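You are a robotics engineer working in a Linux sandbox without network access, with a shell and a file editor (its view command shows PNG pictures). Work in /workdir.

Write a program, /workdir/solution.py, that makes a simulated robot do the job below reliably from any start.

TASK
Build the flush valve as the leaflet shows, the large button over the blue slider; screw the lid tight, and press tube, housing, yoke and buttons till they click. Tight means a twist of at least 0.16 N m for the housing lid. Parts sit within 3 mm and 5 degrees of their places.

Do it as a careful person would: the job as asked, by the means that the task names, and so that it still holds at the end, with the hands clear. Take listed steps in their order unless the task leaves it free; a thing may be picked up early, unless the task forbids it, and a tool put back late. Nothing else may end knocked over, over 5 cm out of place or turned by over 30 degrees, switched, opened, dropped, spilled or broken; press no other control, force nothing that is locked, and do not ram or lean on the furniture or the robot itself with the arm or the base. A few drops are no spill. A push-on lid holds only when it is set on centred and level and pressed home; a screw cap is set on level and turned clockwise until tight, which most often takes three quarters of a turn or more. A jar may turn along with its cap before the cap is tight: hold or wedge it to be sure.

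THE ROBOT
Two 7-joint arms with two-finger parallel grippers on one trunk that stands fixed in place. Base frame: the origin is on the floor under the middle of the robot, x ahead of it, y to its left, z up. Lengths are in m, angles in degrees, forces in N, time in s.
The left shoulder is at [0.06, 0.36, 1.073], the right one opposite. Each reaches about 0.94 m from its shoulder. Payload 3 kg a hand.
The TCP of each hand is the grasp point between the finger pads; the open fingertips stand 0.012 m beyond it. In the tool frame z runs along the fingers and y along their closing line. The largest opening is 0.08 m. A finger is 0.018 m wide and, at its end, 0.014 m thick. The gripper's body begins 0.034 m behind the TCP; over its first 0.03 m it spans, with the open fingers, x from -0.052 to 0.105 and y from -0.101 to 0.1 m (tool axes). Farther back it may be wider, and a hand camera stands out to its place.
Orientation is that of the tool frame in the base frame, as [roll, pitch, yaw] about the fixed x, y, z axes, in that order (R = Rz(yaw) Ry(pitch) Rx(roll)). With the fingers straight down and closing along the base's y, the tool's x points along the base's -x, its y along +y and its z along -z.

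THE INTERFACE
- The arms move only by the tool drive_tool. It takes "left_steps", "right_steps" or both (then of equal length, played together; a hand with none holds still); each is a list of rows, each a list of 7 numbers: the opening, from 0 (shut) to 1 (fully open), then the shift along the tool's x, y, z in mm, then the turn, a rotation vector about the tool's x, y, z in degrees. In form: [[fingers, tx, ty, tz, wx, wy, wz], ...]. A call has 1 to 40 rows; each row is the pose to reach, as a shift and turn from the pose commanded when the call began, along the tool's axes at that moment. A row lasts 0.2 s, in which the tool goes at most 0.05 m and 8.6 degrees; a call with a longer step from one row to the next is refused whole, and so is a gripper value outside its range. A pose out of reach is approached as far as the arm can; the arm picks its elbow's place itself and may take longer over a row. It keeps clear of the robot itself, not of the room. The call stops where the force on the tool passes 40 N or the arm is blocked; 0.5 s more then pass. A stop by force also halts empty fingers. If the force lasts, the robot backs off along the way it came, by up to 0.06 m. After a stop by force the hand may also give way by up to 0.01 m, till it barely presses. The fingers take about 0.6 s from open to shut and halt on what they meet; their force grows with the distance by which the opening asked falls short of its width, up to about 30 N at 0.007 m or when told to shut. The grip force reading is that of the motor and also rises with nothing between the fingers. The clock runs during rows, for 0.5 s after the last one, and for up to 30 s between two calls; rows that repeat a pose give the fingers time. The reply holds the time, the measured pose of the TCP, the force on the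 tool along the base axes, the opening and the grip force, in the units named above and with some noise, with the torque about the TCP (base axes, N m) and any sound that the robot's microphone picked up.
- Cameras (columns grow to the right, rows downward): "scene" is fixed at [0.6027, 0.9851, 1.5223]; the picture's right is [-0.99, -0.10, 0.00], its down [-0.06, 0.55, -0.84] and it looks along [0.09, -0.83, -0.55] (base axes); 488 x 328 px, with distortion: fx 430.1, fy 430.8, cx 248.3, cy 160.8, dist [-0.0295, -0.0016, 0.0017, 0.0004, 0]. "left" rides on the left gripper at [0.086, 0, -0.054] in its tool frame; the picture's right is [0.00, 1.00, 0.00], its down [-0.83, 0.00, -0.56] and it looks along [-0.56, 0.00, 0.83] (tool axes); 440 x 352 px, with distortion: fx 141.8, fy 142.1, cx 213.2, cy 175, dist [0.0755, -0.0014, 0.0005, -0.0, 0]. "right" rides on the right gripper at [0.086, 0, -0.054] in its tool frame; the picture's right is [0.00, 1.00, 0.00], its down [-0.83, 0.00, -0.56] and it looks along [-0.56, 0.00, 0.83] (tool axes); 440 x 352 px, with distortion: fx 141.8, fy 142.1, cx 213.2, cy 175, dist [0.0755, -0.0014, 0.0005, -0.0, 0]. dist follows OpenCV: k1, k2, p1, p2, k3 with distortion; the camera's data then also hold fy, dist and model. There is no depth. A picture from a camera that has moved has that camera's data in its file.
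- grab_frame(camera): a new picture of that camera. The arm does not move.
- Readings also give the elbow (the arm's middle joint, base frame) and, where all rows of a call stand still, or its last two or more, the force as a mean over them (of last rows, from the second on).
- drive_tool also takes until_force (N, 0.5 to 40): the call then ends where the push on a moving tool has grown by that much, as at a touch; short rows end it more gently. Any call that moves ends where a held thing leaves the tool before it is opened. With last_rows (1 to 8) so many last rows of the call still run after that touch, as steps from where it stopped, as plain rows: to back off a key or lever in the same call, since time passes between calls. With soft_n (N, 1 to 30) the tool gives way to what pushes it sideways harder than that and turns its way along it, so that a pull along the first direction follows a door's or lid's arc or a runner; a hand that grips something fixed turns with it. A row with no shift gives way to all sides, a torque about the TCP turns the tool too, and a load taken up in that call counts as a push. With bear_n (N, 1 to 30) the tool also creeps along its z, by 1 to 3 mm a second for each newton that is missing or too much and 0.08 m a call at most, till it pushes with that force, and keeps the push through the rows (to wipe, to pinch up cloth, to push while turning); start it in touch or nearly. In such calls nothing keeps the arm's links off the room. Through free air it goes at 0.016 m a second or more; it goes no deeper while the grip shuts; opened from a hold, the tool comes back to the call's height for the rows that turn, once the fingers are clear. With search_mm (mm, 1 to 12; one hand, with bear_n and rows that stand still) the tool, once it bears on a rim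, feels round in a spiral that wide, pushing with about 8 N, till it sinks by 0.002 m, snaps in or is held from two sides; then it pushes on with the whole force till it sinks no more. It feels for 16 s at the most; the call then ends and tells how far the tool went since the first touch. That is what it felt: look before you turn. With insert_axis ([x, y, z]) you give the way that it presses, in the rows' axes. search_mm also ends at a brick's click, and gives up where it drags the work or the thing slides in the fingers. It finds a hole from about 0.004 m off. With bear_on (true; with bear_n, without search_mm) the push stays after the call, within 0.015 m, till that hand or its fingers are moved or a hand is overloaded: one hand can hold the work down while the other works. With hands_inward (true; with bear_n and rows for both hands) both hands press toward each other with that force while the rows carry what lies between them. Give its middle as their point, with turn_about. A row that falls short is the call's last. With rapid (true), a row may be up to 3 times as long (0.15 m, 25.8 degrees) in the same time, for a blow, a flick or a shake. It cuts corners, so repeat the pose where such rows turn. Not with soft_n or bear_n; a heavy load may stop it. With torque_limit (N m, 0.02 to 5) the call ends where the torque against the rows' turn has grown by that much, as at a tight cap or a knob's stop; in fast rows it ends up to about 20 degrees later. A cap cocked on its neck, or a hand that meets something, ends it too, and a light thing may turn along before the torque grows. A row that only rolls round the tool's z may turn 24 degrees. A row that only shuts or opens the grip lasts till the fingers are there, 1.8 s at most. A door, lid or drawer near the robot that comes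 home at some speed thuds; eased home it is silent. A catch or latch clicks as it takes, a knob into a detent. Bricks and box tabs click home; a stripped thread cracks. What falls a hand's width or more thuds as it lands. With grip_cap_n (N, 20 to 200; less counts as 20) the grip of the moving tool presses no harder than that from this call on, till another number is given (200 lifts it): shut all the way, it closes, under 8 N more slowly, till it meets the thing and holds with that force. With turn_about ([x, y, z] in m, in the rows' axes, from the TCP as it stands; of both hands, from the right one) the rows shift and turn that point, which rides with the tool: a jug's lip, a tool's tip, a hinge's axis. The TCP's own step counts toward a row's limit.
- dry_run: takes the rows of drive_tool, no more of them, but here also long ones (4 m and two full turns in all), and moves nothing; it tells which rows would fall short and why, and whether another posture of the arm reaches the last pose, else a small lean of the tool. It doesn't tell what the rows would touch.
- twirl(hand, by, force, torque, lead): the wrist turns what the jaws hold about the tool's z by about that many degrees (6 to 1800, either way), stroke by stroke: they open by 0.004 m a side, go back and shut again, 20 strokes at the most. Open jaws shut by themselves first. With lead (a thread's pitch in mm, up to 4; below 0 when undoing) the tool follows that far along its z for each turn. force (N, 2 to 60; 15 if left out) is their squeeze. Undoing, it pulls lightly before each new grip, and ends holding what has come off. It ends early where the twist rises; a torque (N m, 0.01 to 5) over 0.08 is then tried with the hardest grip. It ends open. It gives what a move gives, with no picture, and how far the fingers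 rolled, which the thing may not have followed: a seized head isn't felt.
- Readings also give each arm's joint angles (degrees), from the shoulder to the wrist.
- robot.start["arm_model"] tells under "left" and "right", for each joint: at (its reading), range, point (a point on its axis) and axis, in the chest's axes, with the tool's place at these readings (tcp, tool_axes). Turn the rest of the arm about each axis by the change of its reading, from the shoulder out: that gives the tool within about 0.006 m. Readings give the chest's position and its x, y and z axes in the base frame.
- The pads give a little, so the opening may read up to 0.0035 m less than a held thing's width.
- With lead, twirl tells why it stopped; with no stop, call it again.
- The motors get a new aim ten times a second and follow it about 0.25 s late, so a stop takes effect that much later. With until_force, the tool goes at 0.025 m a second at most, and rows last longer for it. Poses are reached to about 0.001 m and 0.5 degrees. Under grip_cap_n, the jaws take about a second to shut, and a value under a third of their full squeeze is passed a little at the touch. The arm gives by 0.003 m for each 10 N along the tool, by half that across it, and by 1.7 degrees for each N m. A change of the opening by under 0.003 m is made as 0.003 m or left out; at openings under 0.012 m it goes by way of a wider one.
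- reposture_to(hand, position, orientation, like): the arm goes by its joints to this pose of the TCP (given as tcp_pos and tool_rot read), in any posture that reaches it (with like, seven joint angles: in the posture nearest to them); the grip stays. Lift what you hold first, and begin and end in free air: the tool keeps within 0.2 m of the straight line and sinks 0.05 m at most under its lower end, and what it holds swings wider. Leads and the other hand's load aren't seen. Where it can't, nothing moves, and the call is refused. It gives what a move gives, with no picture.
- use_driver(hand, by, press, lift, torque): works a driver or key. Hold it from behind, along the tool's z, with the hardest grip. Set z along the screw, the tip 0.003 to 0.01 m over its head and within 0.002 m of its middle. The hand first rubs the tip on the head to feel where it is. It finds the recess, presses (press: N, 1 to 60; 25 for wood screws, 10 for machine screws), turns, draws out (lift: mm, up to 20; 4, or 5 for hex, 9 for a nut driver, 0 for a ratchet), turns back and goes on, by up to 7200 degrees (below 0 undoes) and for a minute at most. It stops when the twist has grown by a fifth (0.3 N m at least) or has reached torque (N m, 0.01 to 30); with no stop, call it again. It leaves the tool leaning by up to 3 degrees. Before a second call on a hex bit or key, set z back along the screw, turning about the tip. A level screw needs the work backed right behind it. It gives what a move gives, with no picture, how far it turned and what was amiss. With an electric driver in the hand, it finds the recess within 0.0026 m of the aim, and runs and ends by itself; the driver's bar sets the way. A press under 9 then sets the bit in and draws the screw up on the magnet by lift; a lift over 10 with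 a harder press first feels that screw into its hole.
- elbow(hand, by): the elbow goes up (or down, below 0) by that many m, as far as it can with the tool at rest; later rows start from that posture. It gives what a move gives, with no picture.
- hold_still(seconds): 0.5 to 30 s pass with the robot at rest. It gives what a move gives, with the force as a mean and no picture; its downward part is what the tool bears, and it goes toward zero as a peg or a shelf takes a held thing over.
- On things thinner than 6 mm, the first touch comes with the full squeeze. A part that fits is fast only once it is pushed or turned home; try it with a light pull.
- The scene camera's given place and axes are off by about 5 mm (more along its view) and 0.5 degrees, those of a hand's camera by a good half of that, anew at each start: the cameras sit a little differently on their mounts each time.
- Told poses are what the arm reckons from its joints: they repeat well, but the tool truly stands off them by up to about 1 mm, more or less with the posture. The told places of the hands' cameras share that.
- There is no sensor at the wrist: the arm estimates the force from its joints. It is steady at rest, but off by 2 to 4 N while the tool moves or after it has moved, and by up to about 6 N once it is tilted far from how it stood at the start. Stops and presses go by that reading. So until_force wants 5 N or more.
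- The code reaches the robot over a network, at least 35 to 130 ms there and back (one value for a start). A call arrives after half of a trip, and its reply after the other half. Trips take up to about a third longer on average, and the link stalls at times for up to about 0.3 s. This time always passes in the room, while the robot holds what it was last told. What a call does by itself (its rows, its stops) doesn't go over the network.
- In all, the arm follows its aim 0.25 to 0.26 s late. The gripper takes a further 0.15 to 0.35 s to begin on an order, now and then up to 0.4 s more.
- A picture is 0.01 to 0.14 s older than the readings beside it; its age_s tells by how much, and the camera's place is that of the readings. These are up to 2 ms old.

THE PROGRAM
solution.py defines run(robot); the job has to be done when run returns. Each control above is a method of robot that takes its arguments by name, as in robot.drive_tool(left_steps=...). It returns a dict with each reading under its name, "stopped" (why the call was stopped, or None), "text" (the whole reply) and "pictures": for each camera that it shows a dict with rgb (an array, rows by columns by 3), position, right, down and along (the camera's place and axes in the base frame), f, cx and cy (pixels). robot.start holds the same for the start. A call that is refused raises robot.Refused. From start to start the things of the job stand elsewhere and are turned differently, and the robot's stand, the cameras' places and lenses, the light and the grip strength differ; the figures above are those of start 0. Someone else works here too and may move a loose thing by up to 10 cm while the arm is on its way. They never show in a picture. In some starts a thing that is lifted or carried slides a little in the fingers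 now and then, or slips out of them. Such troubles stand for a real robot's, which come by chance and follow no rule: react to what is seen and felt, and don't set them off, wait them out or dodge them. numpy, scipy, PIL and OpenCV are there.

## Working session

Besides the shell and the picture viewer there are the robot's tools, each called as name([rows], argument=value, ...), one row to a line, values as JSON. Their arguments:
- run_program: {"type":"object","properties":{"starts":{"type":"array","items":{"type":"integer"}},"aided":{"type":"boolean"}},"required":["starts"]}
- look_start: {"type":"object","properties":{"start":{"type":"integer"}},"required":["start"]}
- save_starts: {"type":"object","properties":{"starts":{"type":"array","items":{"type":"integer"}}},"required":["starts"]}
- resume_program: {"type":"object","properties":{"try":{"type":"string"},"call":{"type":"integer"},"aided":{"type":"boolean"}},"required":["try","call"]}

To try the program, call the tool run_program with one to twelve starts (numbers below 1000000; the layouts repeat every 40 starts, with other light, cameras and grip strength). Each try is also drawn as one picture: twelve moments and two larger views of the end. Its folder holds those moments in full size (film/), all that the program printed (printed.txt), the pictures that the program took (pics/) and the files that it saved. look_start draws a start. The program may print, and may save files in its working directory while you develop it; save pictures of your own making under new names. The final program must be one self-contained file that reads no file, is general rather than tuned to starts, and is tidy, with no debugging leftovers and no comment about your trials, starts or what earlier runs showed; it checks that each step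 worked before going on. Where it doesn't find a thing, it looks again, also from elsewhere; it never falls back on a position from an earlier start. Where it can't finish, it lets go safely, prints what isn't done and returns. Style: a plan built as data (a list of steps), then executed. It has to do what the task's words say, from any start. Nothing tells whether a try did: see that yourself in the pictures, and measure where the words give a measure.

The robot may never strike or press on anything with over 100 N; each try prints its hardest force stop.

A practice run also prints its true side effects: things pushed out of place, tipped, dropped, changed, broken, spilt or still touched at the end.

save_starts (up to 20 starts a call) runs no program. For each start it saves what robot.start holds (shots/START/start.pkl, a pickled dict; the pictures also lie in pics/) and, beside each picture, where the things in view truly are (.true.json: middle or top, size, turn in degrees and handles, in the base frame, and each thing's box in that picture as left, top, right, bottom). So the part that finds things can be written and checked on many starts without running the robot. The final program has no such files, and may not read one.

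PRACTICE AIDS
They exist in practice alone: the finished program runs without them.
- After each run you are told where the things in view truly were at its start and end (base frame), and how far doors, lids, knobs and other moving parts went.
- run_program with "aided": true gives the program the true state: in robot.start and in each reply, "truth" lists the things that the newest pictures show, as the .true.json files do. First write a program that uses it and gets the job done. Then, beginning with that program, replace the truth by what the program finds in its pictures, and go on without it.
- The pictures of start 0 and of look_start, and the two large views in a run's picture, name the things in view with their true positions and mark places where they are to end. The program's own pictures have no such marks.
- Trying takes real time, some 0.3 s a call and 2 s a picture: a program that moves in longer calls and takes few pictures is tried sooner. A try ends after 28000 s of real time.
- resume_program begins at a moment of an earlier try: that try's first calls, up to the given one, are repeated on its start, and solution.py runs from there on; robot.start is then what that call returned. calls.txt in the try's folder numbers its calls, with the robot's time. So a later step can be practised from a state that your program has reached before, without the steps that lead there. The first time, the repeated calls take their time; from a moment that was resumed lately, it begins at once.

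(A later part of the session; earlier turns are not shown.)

run_program(starts=[97,98,99,100,101,102,103,104,105,106,107,108], aided=true)

```text
start 97: the program ran to its end; ended at 771 s after 413 calls; force stops 1, the hardest at 41 N; side effects: none; picture: runs/032_start97/film.png
truly, at the start (base frame, m): valve seat middle [0.736, -0.043, 0.761], turned -67.0 degrees; valve seal middle [0.616, -0.08, 0.748], turned -80.0 degrees; ring float middle [0.641, 0.119, 0.757], turned -76.0 degrees; guide post middle [0.802, -0.287, 0.788], turned -80.0 degrees; level slider middle [0.723, -0.179, 0.752], turned -89.0 degrees; guide post middle [0.811, -0.34, 0.788], turned -80.0 degrees; level slider middle [0.64, -0.263, 0.752], turned -64.0 degrees; lift tube middle [0.79, -0.226, 0.804], turned -80.0 degrees; valve housing middle [0.731, 0.096, 0.785], turned -83.0 degrees; housing lid middle [0.677, 0.232, 0.748], turned -105.0 degrees; button yoke middle [0.659, -0.456, 0.752], turned -86.0 degrees; large push button middle [0.659, -0.165, 0.749], turned -48.0 degrees; small push button middle [0.66, -0.334, 0.749], turned -92.0 degrees; post stand middle [0.801, -0.283, 0.754], turned -80.0 degrees
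truly, at the end (base frame, m): valve seat middle [0.75, -0.036, 0.761], turned -138.0 degrees; valve seal middle [0.75, -0.036, 0.782], turned -161.0 degrees; ring float middle [0.751, -0.036, 0.813], turned -156.0 degrees; guide post middle [0.781, -0.009, 0.844], turned -139.0 degrees; level slider middle [0.781, -0.009, 0.83], turned -139.0 degrees; guide post middle [0.719, -0.063, 0.844], turned -49.0 degrees; level slider middle [0.719, -0.063, 0.83], turned -139.0 degrees; lift tube middle [0.75, -0.036, 0.826], turned -138.0 degrees; valve housing middle [0.75, -0.036, 0.819], turned -139.0 degrees; housing lid middle [0.75, -0.036, 0.86], turned 161.0 degrees; button yoke middle [0.75, -0.036, 0.889], turned -139.0 degrees; large push button middle [0.759, -0.028, 0.902], turned -139.0 degrees; small push button middle [0.736, -0.048, 0.902], turned -139.0 degrees; post stand middle [0.801, -0.283, 0.754], turned -80.0 degrees

start 98: the program ran to its end; ended at 840 s after 431 calls; force stops 1, the hardest at 41 N; side effects: none; picture: runs/032_start98/film.png
truly, at the start (base frame, m): valve seat middle [0.731, -0.041, 0.761], turned -117.0 degrees; valve seal middle [0.598, 0.064, 0.748], turned -115.0 degrees; ring float middle [0.588, 0.146, 0.757], turned -65.0 degrees; guide post middle [0.825, -0.297, 0.788], turned -80.0 degrees; level slider middle [0.568, -0.138, 0.752], turned -108.0 degrees; guide post middle [0.834, -0.35, 0.788], turned -80.0 degrees; level slider middle [0.598, -0.302, 0.752], turned -106.0 degrees; lift tube middle [0.814, -0.236, 0.804], turned -80.0 degrees; valve housing middle [0.802, 0.18, 0.785], turned -94.0 degrees; housing lid middle [0.595, 0.275, 0.748], turned -105.0 degrees; button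 yoke middle [0.606, -0.437, 0.752], turned -67.0 degrees; large push button middle [0.664, -0.169, 0.749], turned -95.0 degrees; small push button middle [0.729, -0.224, 0.749], turned -69.0 degrees; post stand middle [0.824, -0.293, 0.754], turned -80.0 degrees
truly, at the end (base frame, m): valve seat middle [0.742, -0.033, 0.761], turned 174.0 degrees; valve seal middle [0.742, -0.034, 0.782], turned 164.0 degrees; guide post middle [0.783, -0.039, 0.844], turned -8.0 degrees; level slider middle [0.783, -0.039, 0.83], turned 172.0 degrees; guide post middle [0.701, -0.028, 0.844], turned -98.0 degrees; level slider middle [0.701, -0.027, 0.83], turned 172.0 degrees; lift tube middle [0.742, -0.034, 0.826], turned -141.0 degrees; valve housing middle [0.742, -0.033, 0.819], turned 172.0 degrees; housing lid middle [0.742, -0.033, 0.86], turned 157.0 degrees; button yoke middle [0.742, -0.033, 0.889], turned 172.0 degrees; large push button middle [0.754, -0.035, 0.902], turned 172.0 degrees; small push button middle [0.724, -0.031, 0.902], turned 171.0 degrees; post stand middle [0.824, -0.293, 0.754], turned -80.0 degrees

start 99: the program ran to its end; ended at 856 s after 462 calls; force stops 0; side effects: none; picture: runs/032_start99/film.png
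truly, at the start (base frame, m): valve seat middle [0.707, -0.055, 0.761], turned -121.0 degrees; valve seal middle [0.619, 0.06, 0.748], turned -53.0 degrees; ring float middle [0.568, 0.143, 0.757], turned -71.0 degrees; guide post middle [0.807, -0.37, 0.788], turned -95.0 degrees; level slider middle [0.552, -0.182, 0.752], turned -113.0 degrees; guide post middle [0.802, -0.424, 0.788], turned -95.0 degrees; level slider middle [0.637, -0.231, 0.752], turned -115.0 degrees; lift tube middle [0.812, -0.308, 0.804], turned -95.0 degrees; valve housing middle [0.716, 0.078, 0.785], turned -81.0 degrees; housing lid middle [0.728, 0.247, 0.748], turned -120.0 degrees; button yoke middle [0.72, -0.416, 0.752], turned -95.0 degrees; large push button middle [0.604, -0.095, 0.749], turned -84.0 degrees; small push button middle [0.783, -0.191, 0.749], turned -70.0 degrees; post stand middle [0.807, -0.366, 0.754], turned -95.0 degrees
truly, at the end (base frame, m): valve seat middle [0.713, -0.047, 0.761], turned 169.0 degrees; guide post middle [0.753, -0.054, 0.844], turned -10.0 degrees; level slider middle [0.753, -0.054, 0.83], turned 170.0 degrees; guide post middle [0.672, -0.039, 0.844], turned -100.0 degrees; level slider middle [0.673, -0.039, 0.83], turned 170.0 degrees; lift tube middle [0.713, -0.047, 0.826], turned -146.0 degrees; valve housing middle [0.713, -0.047, 0.819], turned 170.0 degrees; housing lid middle [0.713, -0.047, 0.86], turned 140.0 degrees; button yoke middle [0.713, -0.047, 0.889], turned 170.0 degrees; post stand middle [0.807, -0.366, 0.754], turned -95.0 degrees
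install: the large button is not where it was

start 100: the program ran to its end; ended at 1063 s after 525 calls; force stops 2, the hardest at 42 N; side effects: none; picture: runs/032_start100/film.png
truly, at the start (base frame, m): valve seat middle [0.713, -0.086, 0.761], turned -64.0 degrees; valve seal middle [0.621, 0.072, 0.748], turned -101.0 degrees; ring float middle [0.665, 0.165, 0.757], turned -109.0 degrees; guide post middle [0.89, -0.31, 0.788], turned -121.0 degrees; level slider middle [0.563, -0.207, 0.752], turned -66.0 degrees; guide post middle [0.862, -0.356, 0.788], turned -121.0 degrees; level slider middle [0.574, -0.332, 0.752], turned -79.0 degrees; lift tube middle [0.922, -0.257, 0.804], turned -121.0 degrees; valve housing middle [0.716, 0.065, 0.785], turned -103.0 degrees; housing lid middle [0.678, 0.244, 0.748], turned -94.0 degrees; button yoke middle [0.72, -0.428, 0.752], turned -97.0 degrees; large push button middle [0.712, -0.201, 0.749], turned -85.0 degrees; small push button middle [0.789, -0.289, 0.749], turned -119.0 degrees
truly, at the end (base frame, m): valve seat middle [0.715, -0.08, 0.761], turned -139.0 degrees; valve seal middle [0.715, -0.079, 0.782], turned 117.0 degrees; ring float middle [0.715, -0.079, 0.813], turned 166.0 degrees; level slider middle [0.744, -0.053, 0.83], turned -139.0 degrees; guide post middle [0.684, -0.106, 0.844], turned 131.0 degrees; level slider middle [0.684, -0.107, 0.83], turned -139.0 degrees; valve housing middle [0.715, -0.08, 0.819], turned -139.0 degrees; housing lid middle [0.715, -0.08, 0.86], turned 172.0 degrees
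install: the housing does not sit in its place
install: the yoke is not where it was

start 101: the program ran to its end; ended at 874 s after 477 calls; force stops 1, the hardest at 55 N; side effects: none; picture: runs/032_start101/film.png
truly, at the start (base frame, m): valve seat middle [0.688, -0.063, 0.761], turned -98.0 degrees; valve seal middle [0.571, 0.039, 0.748], turned -97.0 degrees; ring float middle [0.61, 0.127, 0.757], turned -108.0 degrees; guide post middle [0.873, -0.207, 0.788], turned -108.0 degrees; level slider middle [0.714, -0.148, 0.752], turned -85.0 degrees; guide post middle [0.856, -0.258, 0.788], turned -108.0 degrees; level slider middle [0.617, -0.18, 0.752], turned -65.0 degrees; lift tube middle [0.893, -0.148, 0.804], turned -108.0 degrees; valve housing middle [0.748, 0.146, 0.785], turned -63.0 degrees; housing lid middle [0.709, 0.291, 0.748], turned -83.0 degrees; button yoke middle [0.679, -0.445, 0.752], turned -134.0 degrees; large push button middle [0.764, -0.26, 0.749], turned -103.0 degrees; small push button middle [0.811, -0.329, 0.749], turned -88.0 degrees
truly, at the end (base frame, m): valve seat middle [0.696, -0.054, 0.761], turned -170.0 degrees; valve seal middle [0.696, -0.053, 0.782], turned -176.0 degrees; guide post middle [0.736, -0.046, 0.844], turned -80.0 degrees; level slider middle [0.736, -0.046, 0.83], turned -170.0 degrees; guide post middle [0.655, -0.061, 0.844], turned 9.0 degrees; level slider middle [0.656, -0.061, 0.83], turned -170.0 degrees; lift tube middle [0.696, -0.053, 0.826], turned -170.0 degrees; valve housing middle [0.696, -0.054, 0.819], turned -170.0 degrees; housing lid middle [0.696, -0.054, 0.86], turned 167.0 degrees; button yoke middle [0.696, -0.054, 0.889], turned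 -170.0 degrees; large push button middle [0.708, -0.052, 0.902], turned -170.0 degrees; small push button middle [0.678, -0.057, 0.902], turned -170.0 degrees

start 102: the program ran to its end; ended at 885 s after 456 calls; force stops 0; side effects: none; picture: runs/032_start102/film.png
truly, at the start (base frame, m): valve seat middle [0.702, -0.046, 0.761], turned -65.0 degrees; valve seal middle [0.708, 0.123, 0.748], turned -51.0 degrees; ring float middle [0.612, 0.162, 0.757], turned -125.0 degrees; guide post middle [0.799, -0.356, 0.788], turned -73.0 degrees; level slider middle [0.73, -0.186, 0.752], turned -71.0 degrees; guide post middle [0.815, -0.408, 0.788], turned -73.0 degrees; level slider middle [0.628, -0.315, 0.752], turned -61.0 degrees; lift tube middle [0.781, -0.297, 0.804], turned -73.0 degrees; valve housing middle [0.828, 0.095, 0.785], turned -71.0 degrees; housing lid middle [0.746, 0.243, 0.748], turned -71.0 degrees; button yoke middle [0.663, -0.431, 0.752], turned -120.0 degrees; large push button middle [0.826, -0.213, 0.749], turned -70.0 degrees; small push button middle [0.612, -0.262, 0.749], turned -111.0 degrees; post stand middle [0.798, -0.352, 0.754], turned -73.0 degrees
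truly, at the end (base frame, m): valve seat middle [0.712, -0.041, 0.761], turned -137.0 degrees; level slider middle [0.742, -0.013, 0.83], turned -138.0 degrees; guide post middle [0.682, -0.069, 0.844], turned -48.0 degrees; level slider middle [0.682, -0.069, 0.83], turned -138.0 degrees; valve housing middle [0.712, -0.041, 0.819], turned -138.0 degrees; housing lid middle [0.712, -0.041, 0.86], turned -180.0 degrees; button yoke middle [0.712, -0.041, 0.889], turned -137.0 degrees; large push button middle [0.721, -0.033, 0.902], turned -137.0 degrees; small push button middle [0.699, -0.054, 0.902], turned -137.0 degrees; post stand middle [0.798, -0.352, 0.754], turned -73.0 degrees
install: the float is not where it was

start 103: the program ran to its end; ended at 851 s after 443 calls; force stops 0; side effects: none; picture: runs/032_start103/film.png
truly, at the start (base frame, m): valve seat middle [0.707, -0.088, 0.761], turned -98.0 degrees; valve seal middle [0.672, 0.042, 0.748], turned -109.0 degrees; ring float middle [0.682, 0.14, 0.757], turned -65.0 degrees; guide post middle [0.837, -0.311, 0.788], turned -79.0 degrees; level slider middle [0.63, -0.213, 0.752], turned -68.0 degrees; guide post middle [0.847, -0.364, 0.788], turned -79.0 degrees; level slider middle [0.642, -0.307, 0.752], turned -99.0 degrees; lift tube middle [0.826, -0.25, 0.804], turned -79.0 degrees; valve housing middle [0.803, 0.091, 0.785], turned -90.0 degrees; housing lid middle [0.659, 0.285, 0.748], turned -57.0 degrees; button yoke middle [0.711, -0.411, 0.752], turned -66.0 degrees; large push button middle [0.583, -0.108, 0.749], turned -94.0 degrees; small push button middle [0.751, -0.3, 0.749], turned -120.0 degrees
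truly, at the end (base frame, m): valve seat middle [0.717, -0.083, 0.761], turned -170.0 degrees; guide post middle [0.758, -0.077, 0.844], turned 9.0 degrees; level slider middle [0.758, -0.077, 0.83], turned -172.0 degrees; guide post middle [0.677, -0.09, 0.844], turned -82.0 degrees; level slider middle [0.677, -0.09, 0.83], turned -172.0 degrees; lift tube middle [0.717, -0.084, 0.826], turned -141.0 degrees; valve housing middle [0.717, -0.083, 0.819], turned -171.0 degrees; housing lid middle [0.717, -0.083, 0.86], turned -168.0 degrees; button yoke middle [0.717, -0.083, 0.889], turned -172.0 degrees; large push button middle [0.73, -0.082, 0.902], turned -172.0 degrees; small push button middle [0.699, -0.086, 0.902], turned -172.0 degrees; post stand middle [0.837, -0.307, 0.754], turned -79.0 degrees; worn cartridge middle [0.815, 0.92, 0.777], turned -110.0 degrees

start 104: the program ran to its end; ended at 849 s after 458 calls; force stops 0; side effects: none; picture: runs/032_start104/film.png
truly, at the start (base frame, m): valve seat middle [0.702, -0.114, 0.761], turned -93.0 degrees; valve seal middle [0.637, 0.022, 0.748], turned -69.0 degrees; ring float middle [0.672, 0.149, 0.757], turned -61.0 degrees; guide post middle [0.833, -0.261, 0.788], turned -79.0 degrees; level slider middle [0.691, -0.198, 0.752], turned -115.0 degrees; guide post middle [0.844, -0.314, 0.788], turned -79.0 degrees; level slider middle [0.637, -0.229, 0.752], turned -62.0 degrees; lift tube middle [0.821, -0.201, 0.804], turned -79.0 degrees; valve housing middle [0.788, 0.052, 0.785], turned -68.0 degrees; housing lid middle [0.676, 0.232, 0.748], turned -111.0 degrees; button yoke middle [0.742, -0.455, 0.752], turned -92.0 degrees; large push button middle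 [0.602, -0.179, 0.749], turned -69.0 degrees; small push button middle [0.718, -0.258, 0.749], turned -122.0 degrees; post stand middle [0.833, -0.258, 0.754], turned -79.0 degrees
truly, at the end (base frame, m): valve seat middle [0.711, -0.113, 0.761], turned -164.0 degrees; valve seal middle [0.71, -0.113, 0.782], turned -150.0 degrees; ring float middle [0.71, -0.113, 0.813], turned -152.0 degrees; guide post middle [0.751, -0.102, 0.844], turned 15.0 degrees; level slider middle [0.75, -0.103, 0.83], turned -165.0 degrees; guide post middle [0.671, -0.124, 0.844], turned -75.0 degrees; level slider middle [0.672, -0.124, 0.83], turned -165.0 degrees; lift tube middle [0.71, -0.113, 0.826], turned -135.0 degrees; valve housing middle [0.711, -0.113, 0.819], turned -164.0 degrees; housing lid middle [0.711, -0.113, 0.86], turned 159.0 degrees; button yoke middle [0.711, -0.113, 0.889], turned -165.0 degrees; large push button middle [0.723, -0.11, 0.902], turned -164.0 degrees; small push button middle [0.693, -0.118, 0.902], turned -165.0 degrees
install: the seal is not where it was

start 105: the program ran to its end; ended at 1660 s after 1021 calls; force stops 0; side effects: none; picture: runs/032_start105/film.png
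truly, at the start (base frame, m): valve seat middle [0.716, -0.106, 0.761], turned -81.0 degrees; valve seal middle [0.577, 0.039, 0.748], turned -68.0 degrees; ring float middle [0.583, 0.159, 0.757], turned -94.0 degrees; guide post middle [0.843, -0.24, 0.788], turned -89.0 degrees; level slider middle [0.632, -0.238, 0.752], turned -108.0 degrees; guide post middle [0.844, -0.294, 0.788], turned -89.0 degrees; level slider middle [0.594, -0.195, 0.752], turned -74.0 degrees; lift tube middle [0.842, -0.178, 0.804], turned -89.0 degrees; valve housing middle [0.72, 0.119, 0.785], turned -100.0 degrees; housing lid middle [0.786, 0.226, 0.748], turned -97.0 degrees; button yoke middle [0.634, -0.436, 0.752], turned -103.0 degrees; large push button middle [0.699, -0.218, 0.749], turned -66.0 degrees; small push button middle [0.632, -0.333, 0.749], turned -121.0 degrees
truly, at the end (base frame, m): valve seat middle [0.79, -0.052, 0.761], turned -153.0 degrees; guide post middle [0.826, -0.034, 0.844], turned -63.0 degrees; level slider middle [0.576, -0.275, 0.752], turned -105.0 degrees; guide post middle [0.753, -0.071, 0.844], turned -63.0 degrees; level slider middle [0.594, -0.195, 0.752], turned -74.0 degrees; lift tube middle [0.789, -0.053, 0.826], turned -153.0 degrees; valve housing middle [0.79, -0.052, 0.819], turned -152.0 degrees; housing lid middle [0.79, -0.052, 0.86], turned 155.0 degrees; button yoke middle [0.634, -0.436, 0.752], turned -103.0 degrees; large push button middle [0.699, -0.218, 0.749], turned -66.0 degrees; small push button middle [0.632, -0.333, 0.749], turned -121.0 degrees
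inspect: the seat is not where it was
install: there is no way to take the blue slider
install: there is no way to take the blue slider
install: there is no way to take the blue slider
install: there is no way to take the blue slider
install: there is no way to take the blue slider
install: there is no way to take the blue slider
install: there is no way to take the blue slider
install: there is no way to take the blue slider
Not done: install blue slider, install green slider, install yoke, press yoke, install large button, press large button, install small button, press small button

start 106: the program ran to its end; ended at 954 s after 519 calls; force stops 0; side effects: none; picture: runs/032_start106/film.png
truly, at the start (base frame, m): valve seat middle [0.749, -0.084, 0.761], turned -102.0 degrees; valve seal middle [0.581, 0.068, 0.748], turned -98.0 degrees; ring float middle [0.571, 0.165, 0.757], turned -84.0 degrees; guide post middle [0.821, -0.27, 0.788], turned -83.0 degrees; level slider middle [0.589, -0.152, 0.752], turned -133.0 degrees; guide post middle [0.828, -0.324, 0.788], turned -83.0 degrees; level slider middle [0.651, -0.307, 0.752], turned -72.0 degrees; lift tube middle [0.813, -0.209, 0.804], turned -83.0 degrees; valve housing middle [0.734, 0.077, 0.785], turned -64.0 degrees; housing lid middle [0.662, 0.279, 0.748], turned -104.0 degrees; button yoke middle [0.615, -0.4, 0.752], turned -60.0 degrees; large push button middle [0.74, -0.18, 0.749], turned -106.0 degrees; small push button middle [0.736, -0.341, 0.749], turned -116.0 degrees
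truly, at the end (base frame, m): valve seat middle [0.763, -0.079, 0.761], turned -174.0 degrees; guide post middle [0.804, -0.076, 0.844], turned 6.0 degrees; level slider middle [0.804, -0.076, 0.83], turned -175.0 degrees; guide post middle [0.723, -0.083, 0.844], turned -84.0 degrees; level slider middle [0.722, -0.083, 0.83], turned -176.0 degrees; lift tube middle [0.763, -0.08, 0.826], turned -144.0 degrees; valve housing middle [0.763, -0.079, 0.819], turned -175.0 degrees; housing lid middle [0.763, -0.079, 0.86], turned 141.0 degrees; button yoke middle [0.763, -0.079, 0.889], turned -174.0 degrees; large push button middle [0.776, -0.078, 0.902], turned -174.0 degrees; small push button middle [0.745, -0.081, 0.902], turned -174.0 degrees
install: the seal has slipped out of the fingers
install: the small button has slipped out of the fingers

start 107: the program ran to its end; ended at 684 s after 370 calls; force stops 0; side effects: none; picture: runs/032_start107/film.png
truly, at the start (base frame, m): valve seat middle [0.737, -0.088, 0.761], turned -96.0 degrees; valve seal middle [0.6, -0.064, 0.748], turned -99.0 degrees; ring float middle [0.658, 0.088, 0.757], turned -63.0 degrees; guide post middle [0.808, -0.283, 0.788], turned -112.0 degrees; level slider middle [0.618, -0.207, 0.752], turned -98.0 degrees; guide post middle [0.788, -0.333, 0.788], turned -112.0 degrees; level slider middle [0.653, -0.319, 0.752], turned -97.0 degrees; lift tube middle [0.832, -0.225, 0.804], turned -112.0 degrees; valve housing middle [0.762, 0.035, 0.785], turned -116.0 degrees; housing lid middle [0.784, 0.148, 0.748], turned -57.0 degrees; button yoke middle [0.669, -0.436, 0.752], turned -98.0 degrees; large push button middle [0.669, -0.247, 0.749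], turned -49.0 degrees; small push button middle [0.699, -0.299, 0.749], turned -98.0 degrees; post stand middle [0.81, -0.279, 0.754], turned -112.0 degrees
truly, at the end (base frame, m): valve seat middle [0.751, -0.074, 0.761], turned -167.0 degrees; guide post middle [0.841, -0.102, 0.744], turned -171.0 degrees; level slider middle [0.618, -0.207, 0.752], turned -98.0 degrees; guide post middle [0.788, -0.333, 0.788], turned -112.0 degrees; level slider middle [0.653, -0.319, 0.752], turned -97.0 degrees; lift tube middle [0.751, -0.074, 0.826], turned -169.0 degrees; valve housing middle [0.751, -0.074, 0.819], turned -169.0 degrees; housing lid middle [0.751, -0.074, 0.86], turned -136.0 degrees; button yoke middle [0.669, -0.436, 0.752], turned -98.0 degrees; large push button middle [0.669, -0.247, 0.749], turned -49.0 degrees; small push button middle [0.699, -0.299, 0.749], turned -98.0 degrees; post stand middle [0.81, -0.279, 0.754], turned -112.0 degrees
install: the post #1 has slipped out of the fingers
install: the post #1 cannot be taken where it is
install: the post #1 cannot be taken where it is
install: the post #1 cannot be taken where it is
install: the post #1 cannot be taken where it is
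install: the post #1 cannot be taken where it is
install: the post #1 cannot be taken where it is
install: the post #1 cannot be taken where it is
Not done: install post #1, install post #2, install blue slider, install green slider, install yoke, press yoke, install large button, press large button, install small button, press small button

start 108: the program ran to its end; ended at 773 s after 418 calls; force stops 0; side effects: none; picture: runs/032_start108/film.png
truly, at the start (base frame, m): valve seat middle [0.677, -0.117, 0.761], turned -79.0 degrees; valve seal middle [0.66, 0.034, 0.748], turned -102.0 degrees; ring float middle [0.572, 0.041, 0.757], turned -108.0 degrees; guide post middle [0.8, -0.381, 0.788], turned -101.0 degrees; level slider middle [0.575, -0.23, 0.752], turned -117.0 degrees; guide post middle [0.79, -0.434, 0.788], turned -101.0 degrees; level slider middle [0.564, -0.295, 0.752], turned -91.0 degrees; lift tube middle [0.812, -0.32, 0.804], turned -101.0 degrees; valve housing middle [0.799, -0.006, 0.785], turned -59.0 degrees; housing lid middle [0.724, 0.189, 0.748], turned -113.0 degrees; button yoke middle [0.697, -0.399, 0.752], turned -83.0 degrees; large push button middle [0.672, -0.256, 0.749], turned -97.0 degrees; small push button middle [0.832, -0.21, 0.749], turned -71.0 degrees; post stand middle [0.801, -0.377, 0.754], turned -101.0 degrees
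truly, at the end (base frame, m): valve seat middle [0.687, -0.115, 0.761], turned -147.0 degrees; valve seal middle [0.687, -0.115, 0.782], turned -160.0 degrees; ring float middle [0.686, -0.115, 0.813], turned 163.0 degrees; level slider middle [0.721, -0.092, 0.83], turned -147.0 degrees; guide post middle [0.653, -0.137, 0.844], turned -57.0 degrees; level slider middle [0.654, -0.137, 0.83], turned -148.0 degrees; valve housing middle [0.687, -0.115, 0.819], turned -147.0 degrees; housing lid middle [0.687, -0.115, 0.86], turned 160.0 degrees; post stand middle [0.801, -0.377, 0.754], turned -101.0 degrees
```

```bash
cd /workdir && python3 chk.py 032; grep -n "!!\|^[A-Z]" runs/032_start105/trace.txt | cut -c1-170 | head -90
```

```text
032_start97 OK snaps 5 strokes (4, 1) leant 0 thud 0 search 0 mishaps 0 
032_start98 OK snaps 5 strokes (4, 1) leant 0 thud 0 search 0 mishaps 0 
032_start99 OK snaps 5 strokes (4, 1) leant 0 thud 0 search 0 mishaps 1 
032_start100 OK snaps 5 strokes (4, 1) leant 0 thud 0 search 1 mishaps 2 
032_start101 OK snaps 5 strokes (4, 1) leant 0 thud 0 search 1 mishaps 0 
032_start102 OK snaps 5 strokes (4, 1) leant 0 thud 0 search 0 mishaps 1 
032_start103 OK snaps 5 strokes (4, 1) leant 0 thud 0 search 0 mishaps 0 
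032_start104 OK snaps 5 strokes (4, 1) leant 0 thud 0 search 0 mishaps 1 
032_start105 [('level slider', [0.576, -0.275, 0.752], np.float64(309.1), 0), ('level slider', [0.594, -0.195, 0.752], np.float64(242.6), 0), ('button yoke', [0.634, -0.436, 0.752], np.float64(414.5), 0), ('large push button', [0.699, -0.218, 0.749], np.float64(189.3), 0), ('small push button', [0.632, -0.333, 0.749], np.float64(322.4), 0)] snaps 2 strokes (4, 1) leant 0 thud 0 search 0 mishaps 1 
032_start106 OK snaps 5 strokes (4, 1) leant 0 thud 1 search 0 mishaps 2 
032_start107 [('guide post', [0.841, -0.102, 0.744], np.float64(94.3), 90), ('guide post', [0.788, -0.333, 0.788], np.float64(261.6), 0), ('level slider', [0.618, -0.207, 0.752], np.float64(188.1), 0), ('level slider', [0.653, -0.319, 0.752], np.float64(263.9), 0), ('button yoke', [0.669, -0.436, 0.752], np.float64(371.2), 0), ('large push button', [0.669, -0.247, 0.749], np.float64(191.4), 0), ('small push button', [0.699, -0.299, 0.749], np.float64(230.9), 0)] snaps 2 strokes (4, 1) leant 0 thud 1 search 0 mishaps 8 
032_start108 OK snaps 5 strokes (4, 1) leant 0 thud 0 search 0 mishaps 0 
1:SURVEY  cpu0
28:MAKE_ROOM  cpu16
29:INSPECT  cpu16
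31:!!TRUTH #28 seat is 80 mm off, at [0.782, -0.059, 0.761] yaw -83.0 tilt 0
32:!!TRUTH #28 large button is 127 mm off, at [0.699, -0.218, 0.749] yaw -66.0 tilt 0
33:!!TRUTH #28 small button is 134 mm off, at [0.632, -0.333, 0.749] yaw -121.0 tilt 0
39:!!MISHAP the seat is not where it was
40:RELOCATE seat cpu17
41:SEEK    cpu17
49:INSPECT  cpu18
56:INSPECT  cpu20
63:TAKE seal right cost 0.3 lean 0 cpu21
74:INSERT seal  cpu21
87:VERIFY seal cpu21
95:TAKE tube right cost 0.4 lean 8 cpu22
105:INSERT tube  cpu22
116:VERIFY tube cpu23
124:PRESS tube cpu23
125:TAKE float right cost 1.0 lean 0 cpu24
135:INSERT float  cpu24
146:VERIFY float cpu24
154:TAKE housing right cost 0.7 lean 8 cpu25
166:INSERT housing  cpu25
180:VERIFY housing cpu26
188:PRESS housing cpu27
189:TAKE lid left cost 3.5 lean 0 cpu28
201:SET_DOWN   cpu29
205:SETTLE  cpu29
208:TAKE lid right cost 0.3 lean 0 cpu29
219:INSERT lid  cpu29
229:VERIFY lid cpu29
237:TIGHTEN  cpu30
238:SCREW_DOWN  cpu30
248:INSPECT  cpu30
255:SCREW_DOWN  cpu34
264:INSPECT  cpu34
271:SCREW_DOWN  cpu39
280:INSPECT  cpu39
287:SCREW_DOWN  cpu43
296:INSPECT  cpu44
303:TWIST_HOME  cpu48
311:INSPECT  cpu48
318:TAKE post #1 right cost 2.5 lean 16 cpu52
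329:INSERT post #1  cpu52
342:VERIFY post #1 cpu53
350:TAKE post #2 right cost 1.0 lean 0 cpu54
361:INSERT post #2  cpu54
382:VERIFY post #2 cpu54
390:TAKE blue slider right cost 3.2 lean 0 cpu56
403:SET_DOWN   cpu56
407:SETTLE  cpu56
410:TAKE blue slider right cost 3.0 lean 0 cpu57
422:SET_DOWN   cpu57
426:SETTLE  cpu57
429:TAKE blue slider right cost 3.0 lean 0 cpu58
441:SET_DOWN   cpu58
445:SETTLE  cpu58
448:TAKE blue slider right cost 3.0 lean 0 cpu58
460:SET_DOWN   cpu59
464:SETTLE  cpu59
467:TAKE blue slider right cost 3.0 lean 0 cpu59
479:SET_DOWN   cpu59
483:SETTLE  cpu59
487:TAKE blue slider right cost 3.0 lean 0 cpu60
499:SET_DOWN   cpu60
503:SETTLE  cpu60
506:TAKE blue slider right cost 3.0 lean 0 cpu61
518:SET_DOWN   cpu61
522:SETTLE  cpu61
525:TAKE blue slider right cost 3.0 lean 0 cpu62
537:SET_DOWN   cpu62
541:SETTLE  cpu62
544:TAKE blue slider right cost 3.0 lean 0 cpu63
557:SET_DOWN   cpu63
561:SETTLE  cpu63
564:TAKE blue slider right cost 3.0 lean 0 cpu63
576:SET_DOWN   cpu64
580:SETTLE  cpu64
583:TAKE blue slider right cost 3.0 lean 0 cpu64
595:SET_DOWN   cpu64
599:SETTLE  cpu64
602:TAKE blue slider right cost 3.0 lean 0 cpu65
616:SET_DOWN   cpu65
620:SETTLE  cpu65
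624:TAKE blue slider right cost 3.0 lean 0 cpu66
637:SET_DOWN   cpu66
641:SETTLE  cpu66
644:TAKE blue slider right cost 3.0 lean 0 cpu66
656:SET_DOWN   cpu67
660:SETTLE  cpu67
```

View /workdir/runs/032_start107/film.png

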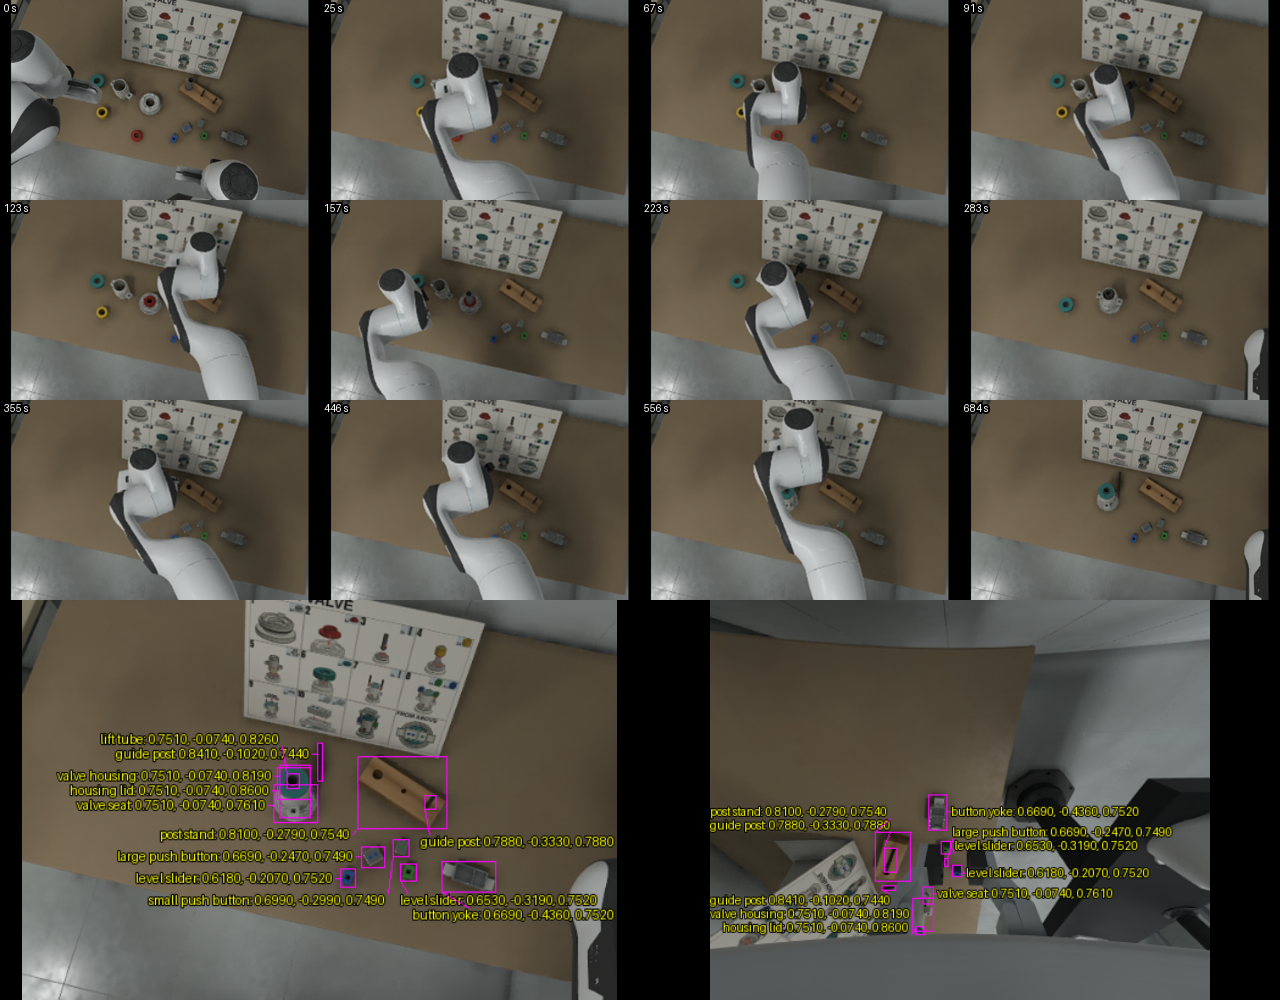

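View /workdir/runs/032_start105/film.png

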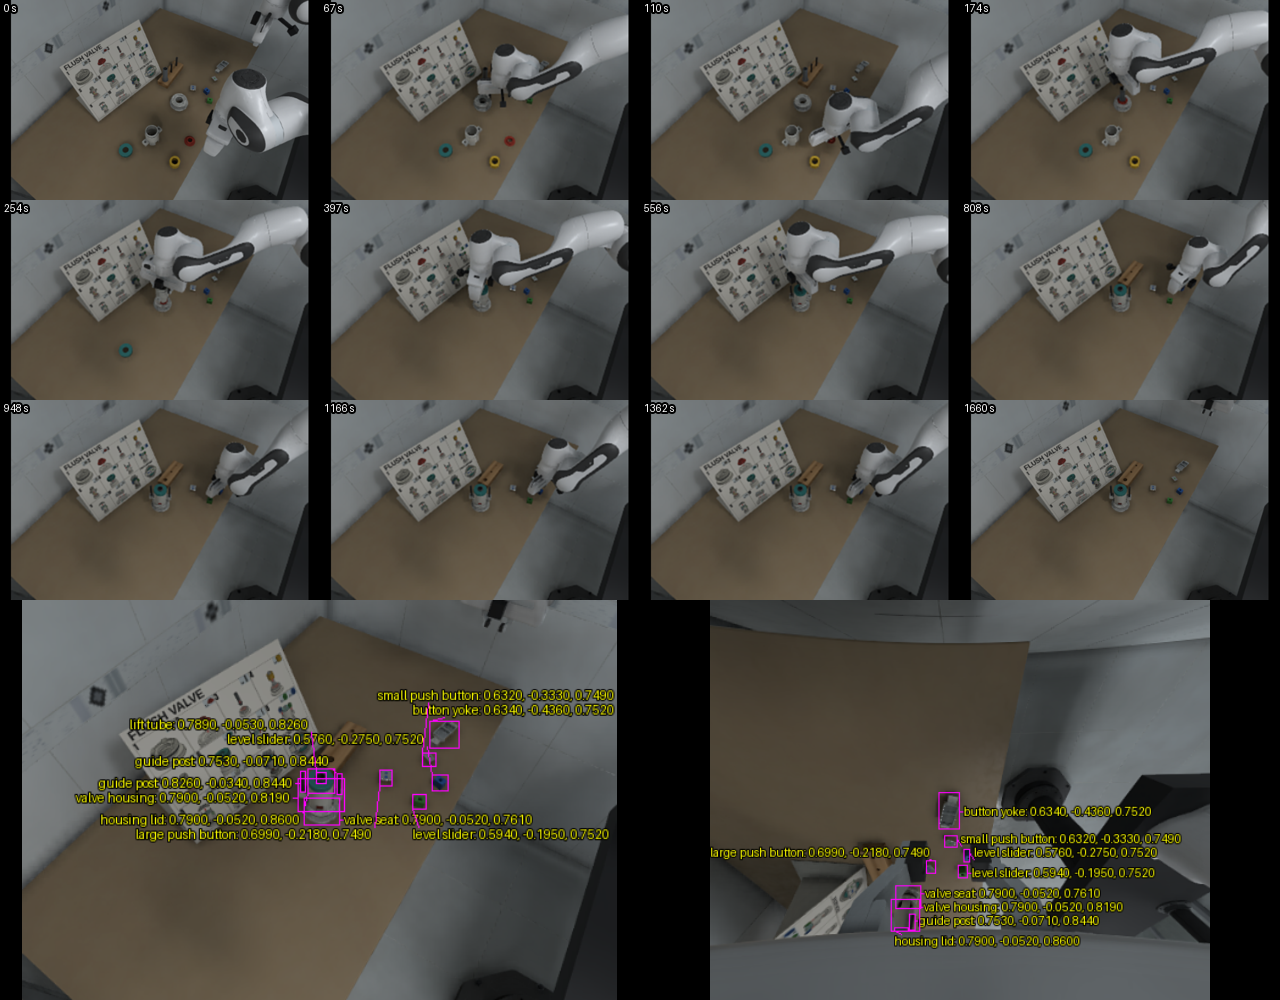

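```bash
cd /workdir && sed -n 1,62p runs/032_start105/trace.txt | grep -v "^   #" | cut -c1-200; sed -n 380,392p runs/032_start105/trace.txt | cut -c1-200
```

```text
SURVEY  cpu0
  fit0 v26x12 stand..post #2 at[0.8449, -0.2939, 0.748] -88.9 t0 moved[3.8, -1.9, 0.0][0.0, 0.0, 1.1] sc0.77 err[0.9, 0.1, -0.1] yaw0 tilt0 
  fit0 v26x12 seat at[0.7169, -0.1057, 0.74] -81.6 t0 moved[-1.1, 0.3, 0.0][0.0, 0.0, 13.4] sc0.77 err[0.9, 0.3, 0.2] yaw-1 tilt0 
  fit0 v26x12 housing at[0.7199, 0.1185, 0.74] -100.1 t0 moved[-2.1, 0.5, 0.0][0.0, 0.0, -0.1] sc0.72 err[-0.1, -0.5, -0.4] yaw-0 tilt0 
  fit0 v26x12 yoke at[0.6344, -0.4364, 0.74] -102.8 t0 moved[0.4, 1.6, 0.0][0.0, 0.0, -2.8] sc0.80 err[0.4, -0.4, 0.4] yaw0 tilt0 
  fit0 v26x12 lid at[0.7842, 0.2244, 0.74] -90.0 t0 moved[0.2, 0.4, 0.0][0.0, 0.0, 0.0] sc0.80 err[-1.8, -1.6, -0.6] yaw7 tilt0 
  fit0 v26x12 float at[0.5834, 0.1576, 0.74] -90.0 t0 moved[-0.6, 3.6, 0.0][0.0, 0.0, 0.0] sc0.83 err[0.4, -1.4, -0.5] yaw4 tilt0 
  fit0 v26x12 seal at[0.5776, 0.0379, 0.74] -90.0 t0 moved[-2.4, 1.9, 0.0][0.0, 0.0, 0.0] sc0.84 err[0.6, -1.1, -0.5] yaw-22 tilt0 
  fit0 v26x12 blue slider at[0.6324, -0.2383, 0.74] -106.4 t0 moved[0.4, -2.3, 0.0][0.0, 0.0, -1.4] sc0.84 err[0.4, -0.3, -0.2] yaw2 tilt0 
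  fit0 v26x12 green slider at[0.5942, -0.1946, 0.74] -73.1 t0 moved[0.2, 3.4, 0.0][0.0, 0.0, 1.9] sc0.91 err[0.2, 0.4, -0.2] yaw1 tilt0 
  fit0 v26x12 large button at[0.6356, -0.3279, 0.74] -120.7 t0 moved[3.6, 4.1, 0.0][0.0, 0.0, -0.7] sc0.44 err[-63.4, -109.9, -0.0] yaw-55 tilt0 
  fit0 v26x12 small button at[0.7001, -0.2181, 0.74] -65.9 t0 moved[2.1, -0.1, 0.0][0.0, 0.0, -5.9] sc0.39 err[68.1, 114.9, -0.0] yaw55 tilt0 
  cam [2.8, 4.5, -0.6] [0.02, 0.43, 0.05]
MAKE_ROOM  cpu16
INSPECT  cpu16
!!TRUTH #28 seat is 80 mm off, at [0.782, -0.059, 0.761] yaw -83.0 tilt 0
!!TRUTH #28 large button is 127 mm off, at [0.699, -0.218, 0.749] yaw -66.0 tilt 0
!!TRUTH #28 small button is 134 mm off, at [0.632, -0.333, 0.749] yaw -121.0 tilt 0
  fit1 v32x3 seat at[0.7167, -0.1064, 0.74] -119.1 t0 moved[-0.2, -0.7, 0.0][0.0, 0.0, 2.5] sc0.05 err[-65.3, -47.4, 0.2] yaw-36 tilt0 best0 of[5, 4, 4, 4, 4, 4, 4, 4, 5]
  fit10 v32x3 seat at[0.717, -0.1067, 0.74] -118.3 t0 moved[0.3, -0.3, 0.0][0.0, 0.0, 0.8] sc0.06 err[-65.0, -47.7, 0.2] yaw-35 tilt0 
  cam [2.8, 4.6, -0.6] [0.02, 0.43, 0.05]
!!MISHAP the seat is not where it was
RELOCATE seat cpu17
SEEK    cpu17
  fit11 v41x4 seat at[0.7825, -0.0588, 0.74] -82.6 t0 moved[-0.3, 0.9, 0.0][0.0, 0.0, -1.0] sc0.80 err[0.5, 0.2, 0.2] yaw0 tilt0 best0 of[79, 23, 25]
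  fit14 v41x4 seat at[0.7825, -0.0588, 0.74] -82.6 t0 moved[-0.0, -0.0, 0.0][0.0, 0.0, -0.0] sc0.80 err[0.5, 0.2, 0.2] yaw0 tilt0 best0 of[79, 4]
INSPECT  cpu18
  fit20 v47x3 seat at[0.7821, -0.0591, 0.74] -83.3 t0 moved[-0.4, -0.3, 0.0][0.0, 0.0, -0.7] sc0.75 err[0.1, -0.1, 0.2] yaw-0 tilt0 best4 of[66, 67, 69, 73, 75, 73, 68, 66, 65]
  fit25 v47x3 seat at[0.7821, -0.0591, 0.74] -83.1 t0 moved[-0.0, -0.0, 0.0][0.0, 0.0, 0.2] sc0.79 err[0.1, -0.1, 0.2] yaw-0 tilt0 
  cam [2.4, 4.0, -0.6] [-0.07, 0.48, 0.08]
INSPECT  cpu20
  fit30 v53x3 seat at[0.7821, -0.0591, 0.74] -83.1 t0 moved[0.0, 0.0, 0.0][0.0, 0.0, 0.0] sc0.79 err[0.1, -0.1, 0.2] yaw-0 tilt0 best4 of[69, 69, 70, 76, 78, 77, 70, 68, 68]
  fit35 v53x3 seat at[0.7821, -0.0591, 0.74] -83.1 t0 moved[0.0, 0.0, 0.0][0.0, 0.0, 0.0] sc0.79 err[0.1, -0.1, 0.2] yaw-0 tilt0 
  cam [2.3, 3.9, -0.6] [-0.09, 0.49, 0.08]
   #320 t606 r n6  p[0.7515, -0.0719, 0.9053] F[0.8, 0.2, 0.4] Tz-0.22 w0.0145 q46,-1,1,59,-6  
   #321 t607 r n3  p[0.752, -0.0716, 0.9096] F[1.0, 0.0, -1.0] Tz-0.09 w0.0145 q46,-1,1,60,-6  
VERIFY post #2 cpu54
   #322 t611 r n17  p[0.7899, -0.0521, 0.9135] F[0.7, -1.3, -0.1] Tz-0.08 w0.0145 q60,-13,12,72,71  
   #324 t613 r n8  p[0.7898, -0.0523, 0.9139] F[0.4, -1.2, 1.0] Tz0.02 w0.0145 q60,5,-4,72,-44  
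   #326 t615 r n8  p[0.7895, -0.052, 0.9137] F[1.0, -2.1, -0.2] Tz0.1 w0.0145 q61,22,-19,74,-158  
  fit219 v327x3 seat..post #2 at[0.7534, -0.0711, 0.804] -62.9 t0 moved[0.1, 0.2, 0.0][0.0, 0.0, -0.3] sc0.77 err[0.4, -0.1, -0.1] yaw0 tilt0 
  fit220 v327x3 seat..post #1 at[0.8264, -0.0336, 0.804] -61.3 t0 moved[0.1, -0.1, 0.0][0.0, 0.0, 0.3] sc0.77 err[0.4, 0.4, -0.1] yaw2 tilt0 
  fit220 v327x3 post #2 at[0.7531, -0.0711, 0.8035] -64.8 t0 moved[-0.3, -0.0, -0.5][-0.1, -0.1, -2.0] sc0.91 err[0.2, -0.1, -0.6] yaw-2 tilt0 
  cam [2.0, 4.3, -0.6] [0.0, 0.54, 0.1]
TAKE blue slider right cost 3.2 lean 0 cpu56
   #328 t622 r n19  p[0.6952, -0.1659, 0.9137] F[1.3, -1.3, 0.2] Tz0.0 w0.0335 q30,1,-0,49,-47  
   #329 t626 r n17  p[0.6315, -0.2391, 0.8438] F[1.8, -1.1, 0.8] Tz-0.03 w0.0335 q26,-12,9,35,22  
```

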